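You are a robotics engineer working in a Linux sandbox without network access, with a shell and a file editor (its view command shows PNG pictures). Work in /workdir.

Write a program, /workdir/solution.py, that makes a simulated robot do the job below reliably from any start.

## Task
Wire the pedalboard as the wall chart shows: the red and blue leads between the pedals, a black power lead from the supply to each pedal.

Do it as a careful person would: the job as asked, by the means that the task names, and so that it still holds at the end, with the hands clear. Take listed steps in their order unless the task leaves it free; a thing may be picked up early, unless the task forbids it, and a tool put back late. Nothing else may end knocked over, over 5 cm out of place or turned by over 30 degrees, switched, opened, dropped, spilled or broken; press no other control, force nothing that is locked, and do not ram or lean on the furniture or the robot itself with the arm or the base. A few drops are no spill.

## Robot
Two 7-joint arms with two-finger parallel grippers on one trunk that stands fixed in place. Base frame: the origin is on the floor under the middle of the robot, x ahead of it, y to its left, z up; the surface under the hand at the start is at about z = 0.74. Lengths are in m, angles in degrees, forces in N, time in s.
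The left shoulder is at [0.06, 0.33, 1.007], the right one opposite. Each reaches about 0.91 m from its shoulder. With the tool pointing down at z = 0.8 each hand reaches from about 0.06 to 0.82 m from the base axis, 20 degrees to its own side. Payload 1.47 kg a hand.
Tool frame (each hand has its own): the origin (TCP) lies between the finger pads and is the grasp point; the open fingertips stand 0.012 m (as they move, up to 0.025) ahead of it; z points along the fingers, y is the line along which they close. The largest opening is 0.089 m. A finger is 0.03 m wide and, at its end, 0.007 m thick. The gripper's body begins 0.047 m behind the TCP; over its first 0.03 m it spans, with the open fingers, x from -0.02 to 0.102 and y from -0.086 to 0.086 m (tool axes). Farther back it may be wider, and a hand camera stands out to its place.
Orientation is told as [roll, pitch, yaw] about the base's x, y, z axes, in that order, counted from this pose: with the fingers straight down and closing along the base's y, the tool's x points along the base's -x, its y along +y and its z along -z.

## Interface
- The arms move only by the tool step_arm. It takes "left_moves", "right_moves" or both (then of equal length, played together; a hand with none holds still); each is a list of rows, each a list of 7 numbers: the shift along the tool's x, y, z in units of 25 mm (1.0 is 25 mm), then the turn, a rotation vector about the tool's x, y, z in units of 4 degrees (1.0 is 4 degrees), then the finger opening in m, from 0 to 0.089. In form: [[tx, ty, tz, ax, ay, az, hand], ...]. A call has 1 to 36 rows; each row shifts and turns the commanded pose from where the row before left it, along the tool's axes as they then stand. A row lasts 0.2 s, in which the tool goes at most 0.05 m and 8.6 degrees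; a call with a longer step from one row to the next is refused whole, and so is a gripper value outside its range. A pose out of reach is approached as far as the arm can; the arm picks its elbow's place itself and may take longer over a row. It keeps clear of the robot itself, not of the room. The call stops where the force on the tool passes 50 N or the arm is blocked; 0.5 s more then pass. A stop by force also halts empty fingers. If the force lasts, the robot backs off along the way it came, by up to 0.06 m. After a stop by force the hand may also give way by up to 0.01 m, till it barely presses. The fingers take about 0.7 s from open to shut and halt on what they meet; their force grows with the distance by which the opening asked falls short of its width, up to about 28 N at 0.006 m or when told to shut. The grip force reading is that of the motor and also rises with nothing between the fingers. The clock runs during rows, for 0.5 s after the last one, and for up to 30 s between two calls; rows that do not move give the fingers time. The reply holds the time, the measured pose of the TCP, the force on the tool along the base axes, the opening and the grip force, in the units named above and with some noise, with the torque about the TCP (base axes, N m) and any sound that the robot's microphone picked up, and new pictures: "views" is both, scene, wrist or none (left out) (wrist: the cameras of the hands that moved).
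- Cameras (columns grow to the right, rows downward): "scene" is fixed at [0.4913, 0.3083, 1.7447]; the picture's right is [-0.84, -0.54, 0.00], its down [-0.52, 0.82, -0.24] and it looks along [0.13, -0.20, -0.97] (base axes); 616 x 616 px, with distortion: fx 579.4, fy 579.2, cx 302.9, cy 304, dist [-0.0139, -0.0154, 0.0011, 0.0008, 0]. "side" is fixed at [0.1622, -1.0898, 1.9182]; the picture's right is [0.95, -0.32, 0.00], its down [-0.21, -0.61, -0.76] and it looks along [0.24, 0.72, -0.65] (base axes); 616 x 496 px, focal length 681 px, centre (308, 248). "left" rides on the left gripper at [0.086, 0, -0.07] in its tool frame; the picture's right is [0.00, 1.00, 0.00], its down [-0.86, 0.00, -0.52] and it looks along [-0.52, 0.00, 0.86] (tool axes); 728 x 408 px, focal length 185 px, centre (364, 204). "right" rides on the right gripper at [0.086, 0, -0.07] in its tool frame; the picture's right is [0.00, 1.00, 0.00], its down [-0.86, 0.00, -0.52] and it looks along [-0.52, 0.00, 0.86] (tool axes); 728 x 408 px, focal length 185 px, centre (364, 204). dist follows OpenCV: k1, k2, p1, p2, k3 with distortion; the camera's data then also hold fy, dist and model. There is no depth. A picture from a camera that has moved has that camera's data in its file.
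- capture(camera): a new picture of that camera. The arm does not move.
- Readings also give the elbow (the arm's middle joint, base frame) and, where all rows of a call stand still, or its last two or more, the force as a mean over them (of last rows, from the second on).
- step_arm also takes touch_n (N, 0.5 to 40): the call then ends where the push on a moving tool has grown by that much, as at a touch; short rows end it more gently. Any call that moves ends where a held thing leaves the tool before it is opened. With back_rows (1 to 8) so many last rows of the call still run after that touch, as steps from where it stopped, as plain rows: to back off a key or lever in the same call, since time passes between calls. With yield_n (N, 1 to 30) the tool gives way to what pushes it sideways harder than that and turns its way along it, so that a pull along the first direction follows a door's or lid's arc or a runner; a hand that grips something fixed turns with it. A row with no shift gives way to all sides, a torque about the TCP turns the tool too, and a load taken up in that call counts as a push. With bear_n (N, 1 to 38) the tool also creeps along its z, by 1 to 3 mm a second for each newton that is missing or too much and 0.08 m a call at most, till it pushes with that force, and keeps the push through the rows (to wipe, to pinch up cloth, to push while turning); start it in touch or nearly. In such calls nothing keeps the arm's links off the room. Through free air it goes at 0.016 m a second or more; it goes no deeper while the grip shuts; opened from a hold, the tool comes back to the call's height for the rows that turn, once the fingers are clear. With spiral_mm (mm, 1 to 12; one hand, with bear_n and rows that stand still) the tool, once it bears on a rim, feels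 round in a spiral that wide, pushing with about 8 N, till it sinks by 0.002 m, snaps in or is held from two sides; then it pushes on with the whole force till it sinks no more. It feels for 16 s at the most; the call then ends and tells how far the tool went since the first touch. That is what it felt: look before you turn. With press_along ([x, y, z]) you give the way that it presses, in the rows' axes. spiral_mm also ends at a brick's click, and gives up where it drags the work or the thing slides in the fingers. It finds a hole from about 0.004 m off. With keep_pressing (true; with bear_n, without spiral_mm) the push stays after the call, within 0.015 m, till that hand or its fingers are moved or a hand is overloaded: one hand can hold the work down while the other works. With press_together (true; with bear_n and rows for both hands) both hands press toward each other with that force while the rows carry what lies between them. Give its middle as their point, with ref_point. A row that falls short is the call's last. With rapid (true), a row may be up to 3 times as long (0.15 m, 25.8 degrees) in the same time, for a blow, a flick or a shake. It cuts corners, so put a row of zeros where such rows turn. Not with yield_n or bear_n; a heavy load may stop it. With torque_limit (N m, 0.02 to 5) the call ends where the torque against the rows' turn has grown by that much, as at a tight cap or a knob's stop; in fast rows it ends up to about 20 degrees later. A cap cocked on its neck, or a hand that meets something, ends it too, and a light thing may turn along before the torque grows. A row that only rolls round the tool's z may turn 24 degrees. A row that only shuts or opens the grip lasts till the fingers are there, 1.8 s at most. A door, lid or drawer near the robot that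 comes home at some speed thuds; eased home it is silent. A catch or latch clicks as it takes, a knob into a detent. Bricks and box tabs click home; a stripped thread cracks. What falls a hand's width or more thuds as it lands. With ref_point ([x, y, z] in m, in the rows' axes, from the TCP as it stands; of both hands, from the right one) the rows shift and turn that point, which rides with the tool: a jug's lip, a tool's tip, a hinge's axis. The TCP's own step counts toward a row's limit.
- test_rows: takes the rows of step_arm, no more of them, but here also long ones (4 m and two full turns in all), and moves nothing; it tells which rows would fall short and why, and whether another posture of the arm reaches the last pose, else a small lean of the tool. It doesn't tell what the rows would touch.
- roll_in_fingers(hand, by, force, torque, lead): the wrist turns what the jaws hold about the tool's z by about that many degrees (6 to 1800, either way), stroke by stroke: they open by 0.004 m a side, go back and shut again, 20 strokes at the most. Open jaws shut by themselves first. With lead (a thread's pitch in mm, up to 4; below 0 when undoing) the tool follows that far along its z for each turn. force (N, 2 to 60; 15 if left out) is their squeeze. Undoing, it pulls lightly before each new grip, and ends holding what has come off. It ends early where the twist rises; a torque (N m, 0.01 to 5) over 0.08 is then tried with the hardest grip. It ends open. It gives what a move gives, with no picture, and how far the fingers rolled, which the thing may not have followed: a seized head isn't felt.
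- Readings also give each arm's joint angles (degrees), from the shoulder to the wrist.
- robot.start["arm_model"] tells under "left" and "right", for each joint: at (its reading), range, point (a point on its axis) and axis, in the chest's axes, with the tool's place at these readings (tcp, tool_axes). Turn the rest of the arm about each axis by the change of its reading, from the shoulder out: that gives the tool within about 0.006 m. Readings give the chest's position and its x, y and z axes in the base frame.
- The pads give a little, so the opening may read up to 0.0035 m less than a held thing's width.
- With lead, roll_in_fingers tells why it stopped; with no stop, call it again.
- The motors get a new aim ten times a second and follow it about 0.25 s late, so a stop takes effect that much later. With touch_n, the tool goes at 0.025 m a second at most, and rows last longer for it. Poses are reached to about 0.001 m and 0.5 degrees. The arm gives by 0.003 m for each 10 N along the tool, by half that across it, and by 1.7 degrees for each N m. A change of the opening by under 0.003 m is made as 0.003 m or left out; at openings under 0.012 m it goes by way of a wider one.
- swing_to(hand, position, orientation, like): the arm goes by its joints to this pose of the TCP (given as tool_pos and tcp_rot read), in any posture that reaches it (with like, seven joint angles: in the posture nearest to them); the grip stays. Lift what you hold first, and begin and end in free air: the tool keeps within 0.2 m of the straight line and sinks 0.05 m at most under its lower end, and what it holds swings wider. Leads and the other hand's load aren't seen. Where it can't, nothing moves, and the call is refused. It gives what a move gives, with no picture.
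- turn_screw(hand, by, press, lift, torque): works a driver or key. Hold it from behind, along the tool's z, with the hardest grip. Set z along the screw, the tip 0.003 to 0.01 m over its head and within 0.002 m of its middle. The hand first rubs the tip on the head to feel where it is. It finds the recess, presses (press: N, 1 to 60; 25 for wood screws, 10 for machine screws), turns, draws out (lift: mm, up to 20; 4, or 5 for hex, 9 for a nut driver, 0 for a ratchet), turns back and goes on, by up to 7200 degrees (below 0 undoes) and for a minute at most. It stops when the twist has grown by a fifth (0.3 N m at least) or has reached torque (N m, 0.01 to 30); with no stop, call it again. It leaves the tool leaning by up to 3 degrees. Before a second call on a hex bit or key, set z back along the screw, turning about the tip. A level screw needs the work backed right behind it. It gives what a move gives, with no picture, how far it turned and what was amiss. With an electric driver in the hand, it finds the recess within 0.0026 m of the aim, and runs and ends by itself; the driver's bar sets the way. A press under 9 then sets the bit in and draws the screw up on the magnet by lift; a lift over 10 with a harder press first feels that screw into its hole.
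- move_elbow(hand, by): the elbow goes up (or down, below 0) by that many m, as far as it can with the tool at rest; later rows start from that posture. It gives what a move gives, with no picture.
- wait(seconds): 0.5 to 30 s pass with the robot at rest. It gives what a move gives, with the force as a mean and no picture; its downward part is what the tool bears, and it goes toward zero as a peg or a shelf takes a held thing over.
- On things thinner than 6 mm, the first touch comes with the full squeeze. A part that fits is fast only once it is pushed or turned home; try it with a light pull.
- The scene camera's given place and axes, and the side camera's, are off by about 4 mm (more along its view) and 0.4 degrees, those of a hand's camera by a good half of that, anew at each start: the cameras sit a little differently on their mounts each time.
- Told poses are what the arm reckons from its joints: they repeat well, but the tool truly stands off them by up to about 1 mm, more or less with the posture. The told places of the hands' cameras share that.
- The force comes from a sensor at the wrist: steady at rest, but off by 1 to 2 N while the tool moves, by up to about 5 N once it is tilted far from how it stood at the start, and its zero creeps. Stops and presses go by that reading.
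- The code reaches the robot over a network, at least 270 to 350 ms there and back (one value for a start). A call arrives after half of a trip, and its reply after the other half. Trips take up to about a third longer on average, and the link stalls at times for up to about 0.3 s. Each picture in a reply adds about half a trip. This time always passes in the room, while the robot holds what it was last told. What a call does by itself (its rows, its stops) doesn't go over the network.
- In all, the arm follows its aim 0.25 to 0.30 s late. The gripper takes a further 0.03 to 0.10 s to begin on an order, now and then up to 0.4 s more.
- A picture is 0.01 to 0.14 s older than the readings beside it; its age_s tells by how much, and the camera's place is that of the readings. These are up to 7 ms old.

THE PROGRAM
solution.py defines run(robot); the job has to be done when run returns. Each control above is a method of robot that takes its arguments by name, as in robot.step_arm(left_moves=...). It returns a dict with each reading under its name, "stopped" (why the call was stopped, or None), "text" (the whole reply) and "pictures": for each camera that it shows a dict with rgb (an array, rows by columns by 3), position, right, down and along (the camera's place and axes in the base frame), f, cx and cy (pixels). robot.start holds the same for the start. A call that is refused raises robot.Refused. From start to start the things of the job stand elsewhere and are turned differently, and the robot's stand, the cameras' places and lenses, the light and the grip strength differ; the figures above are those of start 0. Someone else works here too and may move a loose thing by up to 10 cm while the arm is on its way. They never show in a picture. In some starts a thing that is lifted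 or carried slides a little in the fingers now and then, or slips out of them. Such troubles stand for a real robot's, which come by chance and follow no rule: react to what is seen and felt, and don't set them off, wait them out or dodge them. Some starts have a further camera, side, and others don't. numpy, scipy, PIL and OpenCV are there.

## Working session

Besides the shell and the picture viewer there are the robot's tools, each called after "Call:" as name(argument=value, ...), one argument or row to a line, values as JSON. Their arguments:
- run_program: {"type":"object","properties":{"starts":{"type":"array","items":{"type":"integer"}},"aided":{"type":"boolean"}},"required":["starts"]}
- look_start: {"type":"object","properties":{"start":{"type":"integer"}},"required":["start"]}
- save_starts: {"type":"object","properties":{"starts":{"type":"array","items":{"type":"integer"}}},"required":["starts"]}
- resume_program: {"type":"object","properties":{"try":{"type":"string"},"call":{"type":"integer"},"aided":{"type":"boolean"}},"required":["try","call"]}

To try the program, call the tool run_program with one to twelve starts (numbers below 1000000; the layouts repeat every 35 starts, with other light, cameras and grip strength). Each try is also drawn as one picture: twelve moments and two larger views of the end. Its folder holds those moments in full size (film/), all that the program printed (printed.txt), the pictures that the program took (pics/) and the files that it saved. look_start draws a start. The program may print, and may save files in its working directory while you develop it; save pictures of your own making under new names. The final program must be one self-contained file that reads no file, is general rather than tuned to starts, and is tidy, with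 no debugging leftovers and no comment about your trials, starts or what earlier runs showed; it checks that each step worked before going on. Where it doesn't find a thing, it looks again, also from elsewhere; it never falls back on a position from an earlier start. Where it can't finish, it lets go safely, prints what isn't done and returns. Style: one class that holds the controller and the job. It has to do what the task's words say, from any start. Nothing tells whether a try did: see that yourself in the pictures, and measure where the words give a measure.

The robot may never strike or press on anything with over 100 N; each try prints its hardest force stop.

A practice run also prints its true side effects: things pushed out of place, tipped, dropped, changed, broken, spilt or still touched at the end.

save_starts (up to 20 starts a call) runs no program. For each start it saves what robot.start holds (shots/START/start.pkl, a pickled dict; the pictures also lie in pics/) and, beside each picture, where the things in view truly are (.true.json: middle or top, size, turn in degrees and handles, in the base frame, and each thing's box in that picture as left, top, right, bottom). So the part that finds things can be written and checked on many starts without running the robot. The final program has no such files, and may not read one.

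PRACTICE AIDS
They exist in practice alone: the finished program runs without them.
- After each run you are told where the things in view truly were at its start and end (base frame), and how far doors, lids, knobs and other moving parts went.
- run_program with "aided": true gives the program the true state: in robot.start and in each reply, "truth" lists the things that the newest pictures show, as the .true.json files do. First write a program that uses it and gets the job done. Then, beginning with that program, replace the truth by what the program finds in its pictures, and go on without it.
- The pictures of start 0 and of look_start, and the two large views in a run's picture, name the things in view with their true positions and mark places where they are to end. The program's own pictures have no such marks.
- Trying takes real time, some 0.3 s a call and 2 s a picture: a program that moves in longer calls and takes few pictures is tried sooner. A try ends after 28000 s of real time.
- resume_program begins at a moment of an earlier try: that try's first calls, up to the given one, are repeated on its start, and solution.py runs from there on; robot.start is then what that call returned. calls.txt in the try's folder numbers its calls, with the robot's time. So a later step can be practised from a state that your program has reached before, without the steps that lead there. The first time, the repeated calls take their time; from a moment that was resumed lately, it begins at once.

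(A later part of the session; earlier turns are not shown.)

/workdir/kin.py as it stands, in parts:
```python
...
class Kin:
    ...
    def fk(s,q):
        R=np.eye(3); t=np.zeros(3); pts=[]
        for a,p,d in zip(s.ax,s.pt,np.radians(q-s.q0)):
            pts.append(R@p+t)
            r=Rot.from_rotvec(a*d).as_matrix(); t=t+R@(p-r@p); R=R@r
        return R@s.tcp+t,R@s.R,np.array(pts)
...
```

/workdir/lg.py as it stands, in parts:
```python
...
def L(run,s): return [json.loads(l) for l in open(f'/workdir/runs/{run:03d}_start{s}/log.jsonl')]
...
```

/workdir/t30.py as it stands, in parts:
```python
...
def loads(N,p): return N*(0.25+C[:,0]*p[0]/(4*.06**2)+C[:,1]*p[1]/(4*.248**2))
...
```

View /workdir/runs/046_start701/film.png

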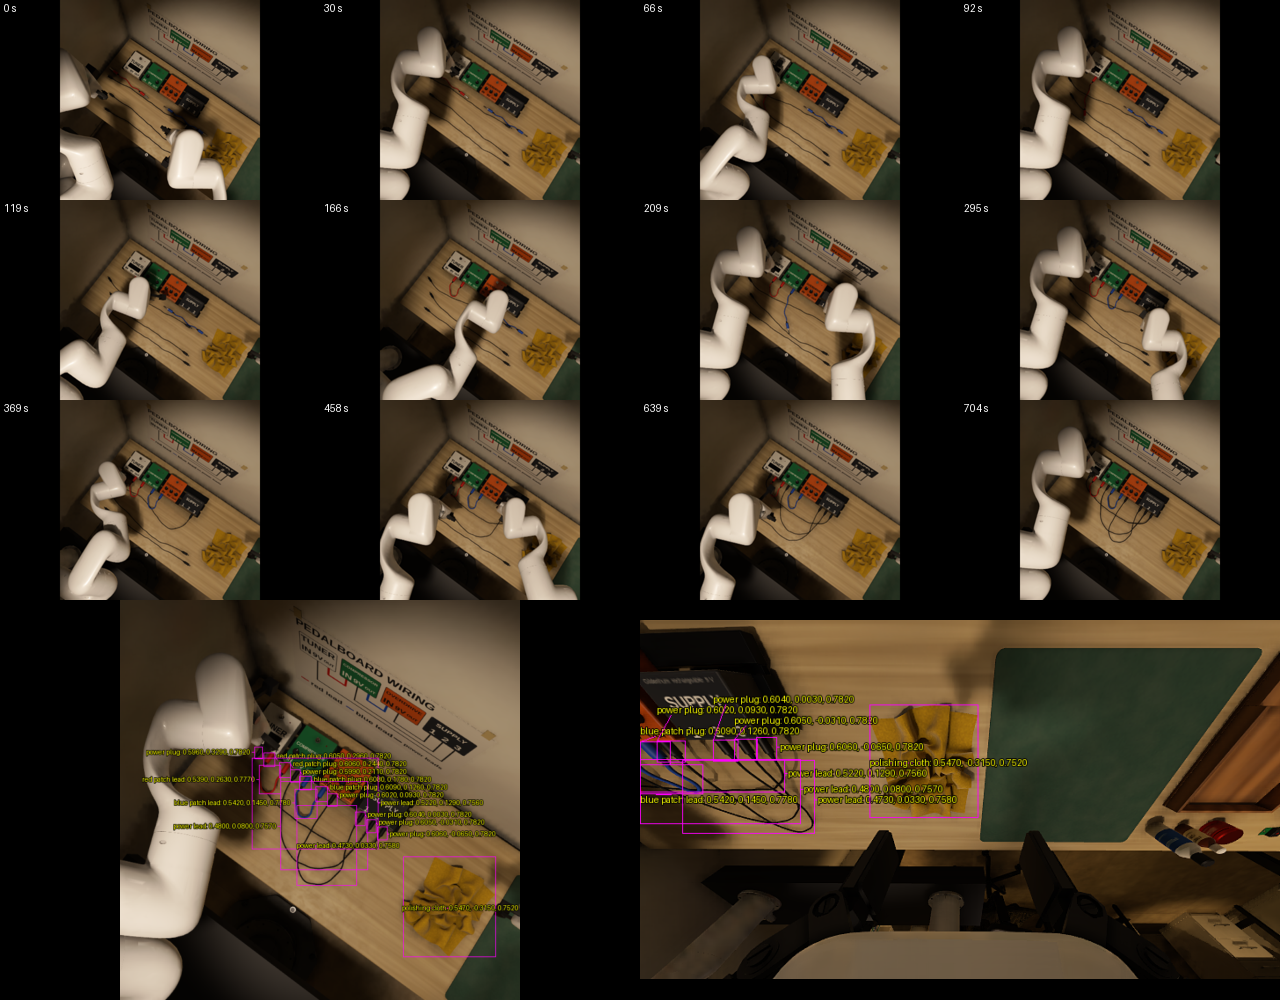

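```bash
cd /workdir; ls; grep -n "def unfold" -A22 src/d_job.py; grep -n "def go_home" -A22 src/c_move.py; grep -n "HOME" src/*.py
```

```text
__pycache__
ba0.py
base.py
bias.py
black.pkl
boards.pkl
boards2.pkl
both.py
cases12.pkl
coarse.py
cu.py
ds.pkl
ds.py
e1.py
e10.py
e2.py
e3.py
e4.py
e5.py
e6.py
e7.py
e8.py
e9.py
ed.py
ev.py
ev2.py
fin.py
final.py
final_044.py
fits8.pkl
fo.py
fo2.py
fr.py
fs.py
gr.py
ins.sh
jab.py
job.py
kin.py
last.py
lay.py
lg.py
lint.py
mer.py
mk.py
mkres.py
mkx.py
mv.py
nt.sh
off.py
ov.py
pics
plugs.py
pst.py
pst2.py
pst3.py
runs
sc.py
scan.py
second.pkl
shots
solution.py
src
src_v1
src_v10
src_v11
src_v2
src_v3
src_v4
src_v5_hold
src_v6
src_v7
src_v8
src_v9
start0
sv.py
t1.py
t10.py
t11.py
t12.py
t13.py
t14.py
t15.py
t16.py
t17.py
t18.py
t19.py
t2.py
t20.py
t21.py
t22.py
t23.py
t24.py
t25.py
t26.py
t27.py
t28.py
t29.py
t3.py
t30.py
t31.py
t4.py
t5.py
t6.py
t7.py
t8.py
t9.py
tg.py
tl.py
tl2.py
tl3.py
tl4.py
tools.py
top.py
top2.py
tr.py
view
vis.py
wall.py
z1.py
z2.py
z3.py
z4.py
9:    def unfold(self):
10-        """Takes the hands apart, turning the way that their last joints allow, and home."""
11-        paths = {}
12-        for hand, side in SIDE.items():
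13-            yaw = self.aim[hand][5]
14-            paths[hand] = [np.array([0.46, 0.2 * side, 1.02, 0, 0, yaw + 45 * np.sign(180 * side - yaw)])]
15-        self.move(paths)
16-        return self.go_home()
17-
18-    def calibrate(self):
19-        """Finds the board, and the hand cameras' mounting errors from two opposite views of it."""
20-        self.go_home()
21-        distance, shift = ((0.05, -0.03), (0.1, -0.08), (0.02, 0.0))[next(self.looks) % 3]
22-        views = self.look(self.lookouts(distance, shift, 0.17, 20))
23-        views += self.look(self.lookouts(distance + 0.035, shift, 0.185, 15, (40, -10)))
24-        self.fit_board(views, calibrate=True)
25-        self.back_wall = self.board[0] + BEHIND_BOARD
26-        self.note("calibrated", self.board, *self.mounts.values())
27-        return True
28-
29-    def survey(self):
30-        """Updates the board's pose and the maps of the table; gives the plugs that are part way in."""
31-        self.go_home()
69:    def go_home(self):
70-        """Swings each arm, from well over the table, into its home posture."""
71-        for hand, (pose, angles) in HOME.items():
72-            if abs(np.subtract(self.now[hand + "_joint angles"], angles)).max() > 4:
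73-                self.rise(hand)
74-                self.now = self.robot.swing_to(hand=hand, position=pose[:3].tolist(),
75-                                               orientation=pose[3:].tolist(), like=angles)
76-                self.aim[hand] = self.pose(hand) if self.now["stopped"] else pose
77-                if self.now["stopped"]:
78-                    raise Setback(f"the {hand} arm was stopped ({self.now['stopped']})")
79-        return True
80-
81-    def rise(self, hand):
82-        """Draws a low hand back along its fingers, then up and away from the back wall."""
83-        if self.aim[hand][2] < TABLE + 0.17:
84-            clear = shifted(self.pose(hand), up=0.04)
85-            above = np.r_[min(clear[0], self.back_wall - 0.15), clear[1], TABLE + 0.2, 0, 0, clear[5]]
86-            self.move({hand: [clear, above]}, step=0.025, free=False)
src/a_head.py:34:HOME = {"left": (np.array([0.58, 0.31, 0.98, 0, 0, 180]), [69, 45, -91, 100, 46, 83, -29]),
src/c_move.py:71:        for hand, (pose, angles) in HOME.items():
src/d_job.py:563:        self.move({idle: [HOME[idle][0]] for idle in SIDE if idle != hand})
```

```bash
cd /workdir; cat kin.py; cat lg.py; cat mk.py; cat fin.py
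```

```text
import numpy as np
from scipy.spatial.transform import Rotation as Rot
from scipy.optimize import least_squares
from base import rot
class Kin:
    def __init__(s,start,h):
        m=start['arm_model'][h]; s.q0=np.array(m['at']); s.ax=np.array(m['axis']); s.ax/=np.linalg.norm(s.ax,axis=1)[:,None]
        c=np.array(start['chest position']); s.pt=np.array(m['point'])+c; s.tcp=np.array(m['tcp'])+c
        s.R=rot(*start[h+'_tcp_rot']); s.rng=np.array(m['range'])
    def fk(s,q):
        R=np.eye(3); t=np.zeros(3); pts=[]
        for a,p,d in zip(s.ax,s.pt,np.radians(q-s.q0)):
            pts.append(R@p+t)
            r=Rot.from_rotvec(a*d).as_matrix(); t=t+R@(p-r@p); R=R@r
        return R@s.tcp+t,R@s.R,np.array(pts)
    def ik(s,p,R,seed,extra):
        def f(q):
            a,b,pts=s.fk(q)
            return np.r_[(a-p)*1000,np.degrees(Rot.from_matrix(b@R.T).as_rotvec())*3,extra(q,pts),0.002*(q-seed)]
        r=least_squares(f,seed); return r.x,np.abs(r.fun[:7]).max(),s.fk(r.x)[2]
import json,sys,glob,numpy as np
from kin import Kin
def L(run,s): return [json.loads(l) for l in open(f'/workdir/runs/{run:03d}_start{s}/log.jsonl')]
def show(run,s,a,b,hand='left'):
    G=L(run,s); K=Kin(G[0],'left')
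    N={}
    for l in open(f'/workdir/runs/{run:03d}_start{s}/notes.txt'): N.setdefault(int(l.split()[0]),[]).append(l.split(None,2)[2].strip())
    for e in G:
        if a<=e['n']<=b:
            h=hand
            q=np.array(e['left_joint angles']); p=K.fk(q)[2]
            ar=e['args']; nr=len(ar.get('left_moves',ar.get('right_moves',[])))
            print(e['n'],'%.0f'%e['time_s'],e['call'][:5],nr,''.join(k[0].upper() for k in ar if 'moves' in k),np.round(np.array(e[h+'_tool_pos'])*1e3).astype(int).tolist(),np.round(e[h+'_tcp_rot']).astype(int).tolist(),'F',np.round(e[h+'_wrist_force']).astype(int).tolist(),
              *(('J7 %d e %d c %d'%(q[6],e['left_elbow'][1]*1e3,(0.83*e['left_elbow'][1]+0.17*p[5,1])*1e3),) if h=='left' else ()),(e['stopped'] or '')[15:75],'SNAP' if 'snap' in e['text'] else '')
            for n in N.get(e['n'],[]): print('      ',n[:200])
if __name__=='__main__': show(int(sys.argv[1]),int(sys.argv[2]),int(sys.argv[3]),int(sys.argv[4]),*sys.argv[5:])
import sys
parts=['a_head','a_init','b_see','c_move','d_job']+sys.argv[2:]
out=''
for p in parts:
    s=open(f'/workdir/src/{p}.py').read().strip('\n')+'\n'
    out+=('' if not out else '\n' if s.startswith(' ') else '\n\n')+s
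open(sys.argv[1],'w').write(out)
"""fin.py OUT: the final build, without the development notes"""
import subprocess,sys,ast
subprocess.run('python mk.py /tmp/full.py z_run',shell=True,check=True)
L=[l for l in open('/tmp/full.py') if not l.strip().startswith('self.note(')]
s=''.join(L); ast.parse(s); assert 'note' not in s
open(sys.argv[1],'w').write(s); print(len(L),'lines; longest',max(map(len,L))-1)
```

```bash
cd /workdir; cat > sw.py <<'E'
import glob,json,numpy as np
from kin import Kin
H=np.array([69, 45, -91, 100, 46, 83, -29.])
rows=[]
for f in sorted(glob.glob('runs/*/log.jsonl')):
    G=[]
    for i,l in enumerate(open(f)):
        G.append(json.loads(l))
        if i>4: break
    if len(G)<3 or 'arm_model' not in G[0] or G[2]['call']!='swing_to' or G[2]['args']['hand']!='left': continue
    if G[2]['args']['like']!=H.tolist(): continue
    K=Kin(G[0],'left'); q=np.array(G[1]['left_joint angles'])
    P=np.array([K.fk(q+(H-q)*t)[2] for t in np.linspace(0,1,40)])
    T=np.array([K.fk(q+(H-q)*t)[0] for t in np.linspace(0,1,40)])
    rows.append((P[:,5,1].max(),f.split('/')[1],np.round(G[0]['left_joint angles']).astype(int).tolist(),np.round(q).astype(int).tolist(),P[:,3,1].max().round(3),T[:,1].max().round(3),G[2]['stopped'],np.round(G[0]['left_tool_pos'],2).tolist(),round(G[0]['left_tcp_rot'][2])))
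rows.sort(reverse=True)
for r in rows[:25]+rows[-5:]: print('%.3f'%r[0],*r[1:])
print(len(rows))
E
python sw.py
```

```text
0.492 046_start701 [-100, -68, 49, 112, 51, 115, 131] [-86, -70, 61, 114, 59, 107, 105] 0.352 0.328 stopped (left hand): the force on the tool passed its limit at 50 N (the readings are from after the stop); the commanded pose is now the measured one [0.43, 0.32, 1.09] 0
0.397 042_start523 [-80, -32, 57, 110, 26, 89, 152] [-61, -33, 64, 118, 30, 79, 128] 0.338 0.324 None [0.47, 0.36, 1.09] 0
0.397 040_start444 [-78, -32, 51, 108, 25, 93, 150] [-61, -32, 64, 118, 29, 79, 128] 0.338 0.324 None [0.45, 0.37, 1.11] 0
0.396 034_start207 [-80, -31, 60, 109, 27, 88, 155] [-60, -32, 64, 118, 29, 79, 128] 0.338 0.324 None [0.48, 0.34, 1.08] 0
0.395 031_start183 [-59, -52, 38, 125, 29, 99, 151] [-60, -32, 64, 118, 29, 78, 128] 0.337 0.323 None [0.36, 0.3, 1.1] 0
0.395 027_start131 [-87, -24, 67, 109, 23, 82, 155] [-60, -32, 64, 118, 28, 78, 129] 0.337 0.324 None [0.5, 0.38, 1.06] 0
0.395 029_start222 [-69, -39, 48, 114, 28, 94, 154] [-60, -31, 64, 118, 28, 78, 129] 0.337 0.324 None [0.43, 0.31, 1.1] 0
0.395 028_start131 [-87, -24, 67, 109, 23, 82, 155] [-60, -32, 64, 118, 29, 78, 129] 0.337 0.324 None [0.5, 0.38, 1.06] 0
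0.395 025_start131 [-87, -24, 67, 109, 23, 82, 155] [-60, -32, 64, 118, 29, 78, 129] 0.337 0.324 None [0.5, 0.38, 1.06] 0
0.395 022_start131 [-87, -24, 67, 109, 23, 82, 155] [-60, -32, 64, 118, 29, 78, 129] 0.337 0.324 None [0.5, 0.38, 1.06] 0
0.394 021_start131 [-87, -24, 67, 109, 23, 82, 155] [-59, -32, 64, 118, 28, 78, 129] 0.337 0.324 None [0.5, 0.38, 1.06] 0
0.394 032_start197 [-90, -22, 71, 110, 22, 78, 155] [-60, -31, 64, 118, 28, 78, 129] 0.337 0.324 None [0.51, 0.39, 1.04] 0
0.392 016_start6 [-96, -19, 78, 113, 20, 72, 155] [-59, -31, 63, 118, 28, 78, 130] 0.337 0.324 None [0.52, 0.41, 1.01] 0
0.392 034_start208 [-81, -27, 63, 104, 24, 89, 158] [-58, -30, 63, 119, 27, 78, 130] 0.337 0.324 None [0.49, 0.34, 1.1] 0
0.391 034_start203 [-78, -29, 55, 115, 24, 83, 151] [-58, -30, 63, 118, 27, 78, 130] 0.337 0.324 None [0.46, 0.39, 1.06] 0
0.387 030_start257 [-68, -36, 62, 123, 32, 78, 161] [-56, -28, 62, 119, 25, 77, 131] 0.336 0.324 None [0.46, 0.27, 1.01] 0
0.386 031_start214 [-79, -20, 59, 107, 17, 84, 156] [-56, -28, 62, 118, 25, 77, 132] 0.336 0.324 None [0.49, 0.4, 1.08] 0
0.386 031_start216 [-73, -27, 51, 107, 21, 91, 155] [-56, -28, 62, 118, 25, 77, 132] 0.336 0.324 None [0.46, 0.37, 1.11] 0
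0.385 042_start541 [-74, -25, 50, 107, 19, 90, 153] [-55, -27, 61, 119, 25, 76, 132] 0.336 0.324 None [0.46, 0.4, 1.11] 0
0.382 034_start204 [-55, -49, 36, 124, 26, 98, 154] [-54, -26, 61, 119, 24, 76, 133] 0.335 0.324 None [0.35, 0.3, 1.1] 0
0.382 041_start503 [-55, -47, 37, 121, 27, 99, 156] [-53, -26, 60, 119, 23, 76, 133] 0.335 0.324 None [0.36, 0.29, 1.11] 0
0.379 032_start200 [-61, -37, 45, 114, 25, 93, 159] [-52, -25, 60, 119, 22, 75, 134] 0.335 0.324 None [0.42, 0.3, 1.11] 0
0.378 023_start179 [-60, -39, 44, 130, 26, 81, 152] [-51, -25, 59, 119, 22, 75, 134] 0.335 0.324 None [0.41, 0.34, 1.03] 0
0.376 023_start180 [-60, -37, 43, 125, 24, 84, 155] [-50, -24, 58, 119, 21, 75, 135] 0.334 0.324 None [0.41, 0.34, 1.05] 0
0.375 042_start568 [-59, -37, 46, 130, 26, 79, 155] [-49, -24, 58, 119, 20, 75, 136] 0.334 0.324 None [0.42, 0.33, 1.02] 0
0.303 032_start193 [38, -31, -19, 125, -10, 84, -158] [33, -11, -14, 120, -3, 71, -115] 0.344 0.313 None [0.38, 0.26, 1.08] 0
0.303 040_start193 [38, -31, -19, 125, -10, 84, -158] [33, -11, -14, 120, -3, 71, -115] 0.344 0.313 None [0.38, 0.26, 1.08] 0
0.301 021_start126 [35, -11, -30, 117, -6, 72, -172] [36, -12, -16, 120, -4, 71, -114] 0.347 0.313 None [0.49, 0.31, 1.02] 0
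0.301 030_start190 [36, -11, -29, 117, -6, 73, -171] [36, -11, -16, 120, -4, 71, -114] 0.347 0.313 None [0.49, 0.3, 1.03] 0
0.274 031_start176 [71, 64, -119, 104, 56, 109, 134] [95, 68, -119, 115, 57, 105, 106] 0.156 0.31 None [0.5, 0.34, 1.07] 0
116
```

```bash
cd /workdir; cat src/a_head.py src/a_init.py src/c_move.py
```

```text
"""Wires the pedalboard: two patch leads between the pedals, then a power lead to each pedal.

Before each plug the hand cameras survey the board and the table. One hand picks the plug up and
feels it into its socket while the other holds the board. A plug counts as home once it has
snapped in and for as long as the surveys still show it there.
"""
import collections
import itertools
import math

import cv2
import numpy as np
from scipy.ndimage import map_coordinates
from scipy.spatial.transform import Rotation

# A pose is [x, y, z, roll, pitch, yaw] in m and degrees. A hand's own axes are x ahead (away
# from its camera), y left, z up; a plug's x points to its tip; the board's x points from the
# sockets to its back, with the origin on the table under its middle.
TABLE = 0.74
TOOL = np.diag([-1.0, 1.0, -1.0])
SIDE = {"left": 1, "right": -1}
SHOULDER = np.array([0.06, 0.33])
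REACH = 0.7
LEFT_WALL = 0.485
BEHIND_BOARD = 0.09                              # free room from the board's middle to the back wall
BEFORE_BOARD = 0.26                              # and up to where a lead is safe from the table's edge
FINGERTIP = 0.025
FINGER_FLANK = ((0.0, 0.007), (0.012, 0.01), (0.025, 0.013), (0.046, 0.018), (0.054, 0.025),
                (0.061, 0.032), (0.075, 0.04))   # height over the tip, thickness there
CAMERA_HOUSING = (0.102, 0.04, 0.072)            # ahead, to each side, over the fingertips
LOOSE, AJAR, WIDE = 0.021, 0.024, 0.089

# Where each hand waits, with joint angles that keep the elbow in from the wall on the left.
HOME = {"left": (np.array([0.58, 0.31, 0.98, 0, 0, 180]), [69, 45, -91, 100, 46, 83, -29]),
        "right": (np.array([0.58, -0.38, 0.98, 0, 0, -180]), [-25, 10, 21, 103, -4, 67, -2])}

# The board: each unit's box, and a mix of red, green and blue in which the unit stands out.
FACE, TOP = -0.060, 0.062
UNITS = {
    "tuner": (np.array([[FACE, 0.1280, 0.0242], [0.054, 0.2285, 0.062]]), (-0.3, 0.0, 1.0)),
    "compressor": (np.array([[FACE, 0.010, 0.0242], [0.054, 0.110, 0.062]]), (-1.0, 1.0, 0.0)),
    "overdrive": (np.array([[FACE, -0.1082, 0.0242], [0.054, -0.008, 0.062]]), (1.0, -1.3, 0.0)),
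    "supply": (np.array([[FACE, -0.236, 0.0242], [0.019, -0.1285, 0.062]]), (-1.0, 0.0, 0.3)),
}
BOARD_SOLIDS = np.array([
    [[-0.061, -0.250, 0.0], [0.063, 0.247, 0.025]],    # base
    [[FACE, -0.237, 0.02], [0.055, 0.229, 0.063]],     # units
    [[-0.040, -0.108, 0.06], [0.050, 0.229, 0.078]],   # knobs and switches
])
BOARD_SHADOW = np.array([[-0.078, -0.25, 0.0], [0.063, 0.247, 0.007]])
SOCKET_HEIGHT = 0.042

# The wall chart, one lead a line in working order. A socket has its y on the board, the colour
# of its lead and the hand that plugs it.
Socket = collections.namedtuple("Socket", "name y colour hand")
WIRING = (
    (Socket("tuner OUT", 0.1453, "red", "left"), Socket("compressor IN", 0.0931, "red", "left")),
    (Socket("compressor OUT", 0.0269, "blue", "left"), Socket("overdrive IN", -0.025, "blue", "left")),
    (Socket("supply 3", -0.2164, "black", "right"), Socket("tuner 9V", 0.1785, "black", "left")),
    (Socket("supply 2", -0.182, "black", "right"), Socket("compressor 9V", 0.06, "black", "left")),
    (Socket("supply 1", -0.1477, "black", "right"), Socket("overdrive 9V", -0.058, "black", "left")),
)

# Plugs: the cable's thickness; the body's radius and half length; the pin's length and the last
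# stretch of it that a socket's catch resists; the share of an error in height that is put down to a
# tilt in the hand; the share of SAG that a push makes up for; the pull beyond which the plug is left
# standing part way in; for each push in turn, the share of the catch that it goes for and how much
# higher it aims.
PATCH = dict(cable=0.0045, radius=0.007, half=0.015, pin=0.030, catch=0.012, tilt=0.75, sag=1.0, pull=6,
             pushes=((1.0, 0.0), (0.5, 0.0), (0.5, 0.0)))
POWER = dict(cable=0.003, radius=0.006, half=0.013, pin=0.009, catch=0.0045, tilt=0.4, sag=0.5, pull=25,
             pushes=((1.0, 0.0), (0.5, 0.0018), (0.5, -0.0018)))
PLUGS = {"red": PATCH, "blue": PATCH, "black": POWER}
CABLE, SPAN = 0.48, 0.5                          # a power lead: its cable, and from plug to plug
SEATED_GAP = 0.0065
STIFFNESS = 2500.0
SAG = np.array([0, 0, -0.0024, 0, 1.0, 0])
CELL = 0.0015
TRIES = 15

# How a hand holds a plug: grip is the hand's pose in the plug's axes.
Hold = collections.namedtuple("Hold", "hand colour grip")


def axes_of(pose):
    return Rotation.from_euler("xyz", pose[3:], degrees=True).as_matrix()


def place(pose, points):
    """Points given in a pose's own axes, in the base frame."""
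    return np.asarray(points) @ axes_of(pose).T + pose[:3]


def local(pose, points):
    """Points of the base frame, in a pose's own axes."""
    return (np.asarray(points) - pose[:3]) @ axes_of(pose)


def compose(pose, inner):
    """A pose given in another pose's own axes, in the base frame."""
    turn = Rotation.from_matrix(axes_of(pose) @ axes_of(inner))
    return np.r_[place(pose, inner[:3]), turn.as_euler("xyz", degrees=True)]


def inverse(pose):
    turn = Rotation.from_matrix(axes_of(pose).T)
    return np.r_[local(pose, np.zeros(3)), turn.as_euler("xyz", degrees=True)]


def wrap(angle, middle=0.0):
    return (angle - middle + 180.0) % 360.0 - 180.0 + middle


def unit(vectors):
    return vectors / np.maximum(np.linalg.norm(vectors, axis=-1, keepdims=True), 1e-12)


def grid(*values):
    return np.array(list(itertools.product(*values)), float)


def sample(image, pixels):
    return map_coordinates(image, [pixels[..., 1], pixels[..., 0]], order=1)


def warp(image, pixels):
    pixels = pixels.astype(np.float32)
    return cv2.remap(image, pixels[..., 0], pixels[..., 1], cv2.INTER_LINEAR)


def ramp(values, low, high):
    return np.clip((values - low) / (high - low), 0.0, 1.0)


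def shifted(pose, ahead=0.0, left=0.0, up=0.0):
    """The pose moved along its own axes."""
    return np.r_[place(pose, [ahead, left, up]), pose[3:]]


class Setback(Exception):
    """A step did not work; the job goes on from a new look at the table."""
class PedalboardJob:
    def __init__(self, robot):
        self.robot = robot
        self.now = robot.start
        self.aim = {hand: self.pose(hand) for hand in SIDE}
        self.opening = dict.fromkeys(SIDE, WIDE)
        self.mounts = {hand: np.zeros(6) for hand in SIDE}
        self.board = self.search_board(self.views_of(robot.start))
        self.back_wall = self.board[0] + BEHIND_BOARD
        self.table = None        # colour maps of the table from the last survey
        self.socket = None       # the socket in work
        self.seated = set()
        self.caught = set()      # sockets that held on to their plug without a snap
        self.tries = collections.Counter()
        self.looks = itertools.count()
        self.whereabouts = {}    # where the plug that is meant for a socket was last known to lie
        self.strangers = []      # black plugs that did not follow the tugged lead, and how far each may stray
        self.blanks = []         # places where a close look found no plug
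        self.misses = 0          # how many of those there have been since a hand last had hold of a lead
        self.crowded = False     # whether the fingers found no room round the last plug
        self.hold = None
        self.way_back = []       # the poses that the held plug has been carried through

    # ------------------------------------------------------------------ moving

    def pose(self, hand):
        """The hand's pose, its yaw counted on with the last joint so that turns stay in range."""
        pose = np.r_[self.now[hand + "_tool_pos"], self.now[hand + "_tcp_rot"]]
        pose[5] = wrap(pose[5], SIDE[hand] * (self.now[hand + "_joint angles"][6] + 175))
        return pose

    def force(self, hand):
        return np.array(self.now[hand + "_wrist_force"], float)

    def rows(self, hand, waypoints, step, turn):
        rows, here = [], self.aim[hand]
        for goal in waypoints:
            way = goal - here
            count = math.ceil(max(np.linalg.norm(way[:3]) / step, np.linalg.norm(way[3:]) / turn, 1))
            for there in np.linspace(here, goal, count + 1)[1:]:
                axes = axes_of(here) @ TOOL
                spin = Rotation.from_matrix(axes.T @ axes_of(there) @ TOOL).as_rotvec()
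                row = [*((there - here)[:3] @ axes / 0.025), *(np.degrees(spin) / 4), self.opening[hand]]
                rows.append([float(value) for value in row])
                here = there
        return rows

    def play(self, moves, **options):
        """Runs the rows of each hand, and listens for a plug that snaps into its socket."""
        self.now = self.robot.step_arm(**{hand + "_moves": rows for hand, rows in moves.items()}, **options)
        if self.socket and "snap" in (self.now.get("heard") or ""):
            self.seated.add(self.socket)
        if self.now["stopped"]:
            self.aim = {hand: self.pose(hand) for hand in SIDE}

    def move(self, paths, step=0.04, turn=7.5, free=True, views="none", **options):
        """Takes each hand through its waypoints. A free move has to arrive."""
        moves = {hand: self.rows(hand, path, step, turn) for hand, path in paths.items()}
        count = max(map(len, moves.values()))
        for hand, rows in moves.items():
            rows += [[0.0] * 6 + [self.opening[hand]]] * (count - len(rows))
        for first in range(0, count, 36):
            self.play({hand: rows[first:first + 36] for hand, rows in moves.items()},
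                      views=views if first + 36 >= count else "none", **options)
            if self.now["stopped"]:
                break
        late = []
        for hand, path in paths.items():
            short = path[-1] - self.pose(hand)
            far = np.linalg.norm(short[:3]) > 0.008 or np.linalg.norm(short[3:]) > 4
            if self.now["stopped"] or (free and far):
                self.aim[hand] = self.pose(hand)
                late.append(hand)
            else:
                self.aim[hand] = path[-1] - (0.3 * short if free else 0)
        if free and late:
            raise Setback(f"the {' and '.join(late)} hand did not arrive ({self.now['stopped']})")

    def grip(self, hand, opening):
        self.opening[hand] = opening
        self.play({hand: [[0.0] * 6 + [opening]]})
        return self.now[hand + "_grip_width"]

    def look(self, paths):
        self.move(paths, views="wrist")
        return self.views_of(self.now)

    def before_board(self, distance, y, height, pitch=0.0, yaw=0.0):
        """A pose that far in front of the sockets, at that y on the board and height over the table."""
        return np.r_[place(self.board, [FACE - distance, y, height]), 0, pitch, yaw]

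    def go_home(self):
        """Swings each arm, from well over the table, into its home posture."""
        for hand, (pose, angles) in HOME.items():
            if abs(np.subtract(self.now[hand + "_joint angles"], angles)).max() > 4:
                self.rise(hand)
                self.now = self.robot.swing_to(hand=hand, position=pose[:3].tolist(),
                                               orientation=pose[3:].tolist(), like=angles)
                self.aim[hand] = self.pose(hand) if self.now["stopped"] else pose
                if self.now["stopped"]:
                    raise Setback(f"the {hand} arm was stopped ({self.now['stopped']})")
        return True

    def rise(self, hand):
        """Draws a low hand back along its fingers, then up and away from the back wall."""
        if self.aim[hand][2] < TABLE + 0.17:
            clear = shifted(self.pose(hand), up=0.04)
            above = np.r_[min(clear[0], self.back_wall - 0.15), clear[1], TABLE + 0.2, 0, 0, clear[5]]
            self.move({hand: [clear, above]}, step=0.025, free=False)
```

```bash
cd /workdir; cat > sw2.py <<'E'
import glob,json,numpy as np
from kin import Kin
from lg import L
from base import rot
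H=np.array([69, 45, -91, 100, 46, 83, -29.])
G=L(46,701)
for e in G[:8]: print(e['n'],e['call'],np.round(e['left_joint angles']).tolist(),e['left_elbow'],e['left_tool_pos'],e['left_tcp_rot'],e['stopped'])
out=[]
for f in sorted(glob.glob('runs/*/log.jsonl')):
    G=[]
    for i,l in enumerate(open(f)):
        G.append(json.loads(l))
        if i>4: break
    if len(G)<3 or 'arm_model' not in G[0] or G[2]['call']!='swing_to' or G[2]['args']['hand']!='left': continue
    if G[2]['args']['like']!=H.tolist(): continue
    out.append((G[1]['left_elbow'][2],G[1]['left_elbow'],G[1]['right_elbow'],np.round(G[1]['left_joint angles']).tolist(),np.round(G[1]['right_joint angles']).tolist(),f))
out.sort()
for o in out[:8]+out[-3:]: print(o[1:])
E
python sw2.py; grep -rn "move_elbow" src*/ | head -5; grep -l move_elbow runs/*/calls.txt | head
```

```text
0 start [-100.0, -68.0, 49.0, 112.0, 51.0, 115.0, 131.0] [0.143, 0.0809, 1.1479] [0.4295, 0.3175, 1.0898] [0.1, 0.0, -0.2] None
1 step_arm [-86.0, -70.0, 61.0, 114.0, 59.0, 107.0, 105.0] [0.087, 0.0601, 1.1301] [0.4605, 0.199, 1.0195] [-0.1, 0.1, -45.1] None
2 swing_to [-16.0, -27.0, -4.0, 118.0, 45.0, 96.0, 38.0] [-0.022, 0.3101, 1.292] [0.4037, 0.269, 1.1828] [36.6, -31.8, -135.6] stopped (left hand): the force on the tool passed its limit at 50 N (the readings are from after the stop); the commanded pose is now the measured one
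3 step_arm [-2.0, -12.0, 18.0, 119.0, 4.0, 72.0, 14.0] [0.0501, 0.3129, 1.3039] [0.4601, 0.2016, 1.0235] [-0.2, -0.1, 179.6] None
4 swing_to [69.0, 42.0, -89.0, 101.0, 43.0, 81.0, -27.0] [0.1791, 0.1629, 1.223] [0.5799, 0.3098, 0.98] [-0.1, 0.0, 179.9] None
5 swing_to [69.0, 42.0, -89.0, 101.0, 43.0, 81.0, -27.0] [0.1791, 0.1629, 1.223] [0.5797, 0.3097, 0.9797] [0.0, 0.0, 179.9] None
6 step_arm [94.0, 45.0, -94.0, 129.0, 63.0, 49.0, -35.0] [0.0981, 0.1219, 1.216] [0.5624, 0.2712, 0.9104] [0.1, 20.0, -179.7] None
7 step_arm [59.0, 22.0, -65.0, 108.0, 29.0, 77.0, -156.0] [0.1681, 0.241, 1.27] [0.527, 0.2711, 0.925] [-0.2, 14.8, 40.1] None
([0.087, 0.0601, 1.1301], [0.0561, -0.3328, 1.305], [-86.0, -70.0, 61.0, 114.0, 59.0, 107.0, 105.0], [20.0, -11.0, -2.0, 120.0, -0.0, 71.0, -117.0], 'runs/046_start701/log.jsonl')
([0.081, 0.0641, 1.139], [0.0571, -0.337, 1.3051], [95.0, 68.0, -119.0, 115.0, 57.0, 105.0, 106.0], [24.0, -11.0, -5.0, 120.0, -1.0, 71.0, -116.0], 'runs/031_start176/log.jsonl')
([0.0331, 0.1851, 1.2659], [0.054, -0.3333, 1.3047], [-61.0, -33.0, 64.0, 118.0, 30.0, 79.0, 128.0], [19.0, -11.0, -1.0, 120.0, -0.0, 71.0, -117.0], 'runs/042_start523/log.jsonl')
([0.0341, 0.1859, 1.2659], [0.0579, -0.335, 1.3051], [-61.0, -32.0, 64.0, 118.0, 29.0, 79.0, 128.0], [23.0, -11.0, -4.0, 120.0, -1.0, 71.0, -116.0], 'runs/040_start444/log.jsonl')
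([0.034, 0.1881, 1.267], [0.0569, -0.3351, 1.3049], [-60.0, -32.0, 64.0, 118.0, 29.0, 79.0, 128.0], [23.0, -11.0, -4.0, 120.0, -1.0, 71.0, -116.0], 'runs/034_start207/log.jsonl')
([0.033, 0.1899, 1.268], [0.064, -0.3531, 1.3041], [-60.0, -32.0, 64.0, 118.0, 29.0, 78.0, 129.0], [42.0, -12.0, -22.0, 120.0, -4.0, 71.0, -113.0], 'runs/022_start131/log.jsonl')
([0.033, 0.1899, 1.268], [0.064, -0.3531, 1.3041], [-60.0, -32.0, 64.0, 118.0, 29.0, 78.0, 129.0], [42.0, -12.0, -22.0, 120.0, -4.0, 71.0, -113.0], 'runs/025_start131/log.jsonl')
([0.033, 0.1899, 1.268], [0.064, -0.3531, 1.3041], [-60.0, -32.0, 64.0, 118.0, 29.0, 78.0, 129.0], [42.0, -12.0, -22.0, 120.0, -4.0, 71.0, -113.0], 'runs/028_start131/log.jsonl')
([0.0569, 0.3309, 1.3051], [0.0611, -0.347, 1.3039], [17.0, -11.0, 1.0, 120.0, 0.0, 71.0, -117.0], [36.0, -11.0, -16.0, 120.0, -3.0, 71.0, -114.0], 'runs/023_start186/log.jsonl')
([0.057, 0.334, 1.3051], [0.056, -0.335, 1.305], [21.0, -11.0, -2.0, 120.0, -0.0, 71.0, -116.0], [22.0, -11.0, -4.0, 120.0, -1.0, 71.0, -116.0], 'runs/036_start427/log.jsonl')
([0.0579, 0.3341, 1.3051], [0.0671, -0.3621, 1.3029], [22.0, -11.0, -4.0, 120.0, -1.0, 71.0, -116.0], [50.0, -13.0, -29.0, 120.0, -6.0, 72.0, -112.0], 'runs/023_start178/log.jsonl')
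```

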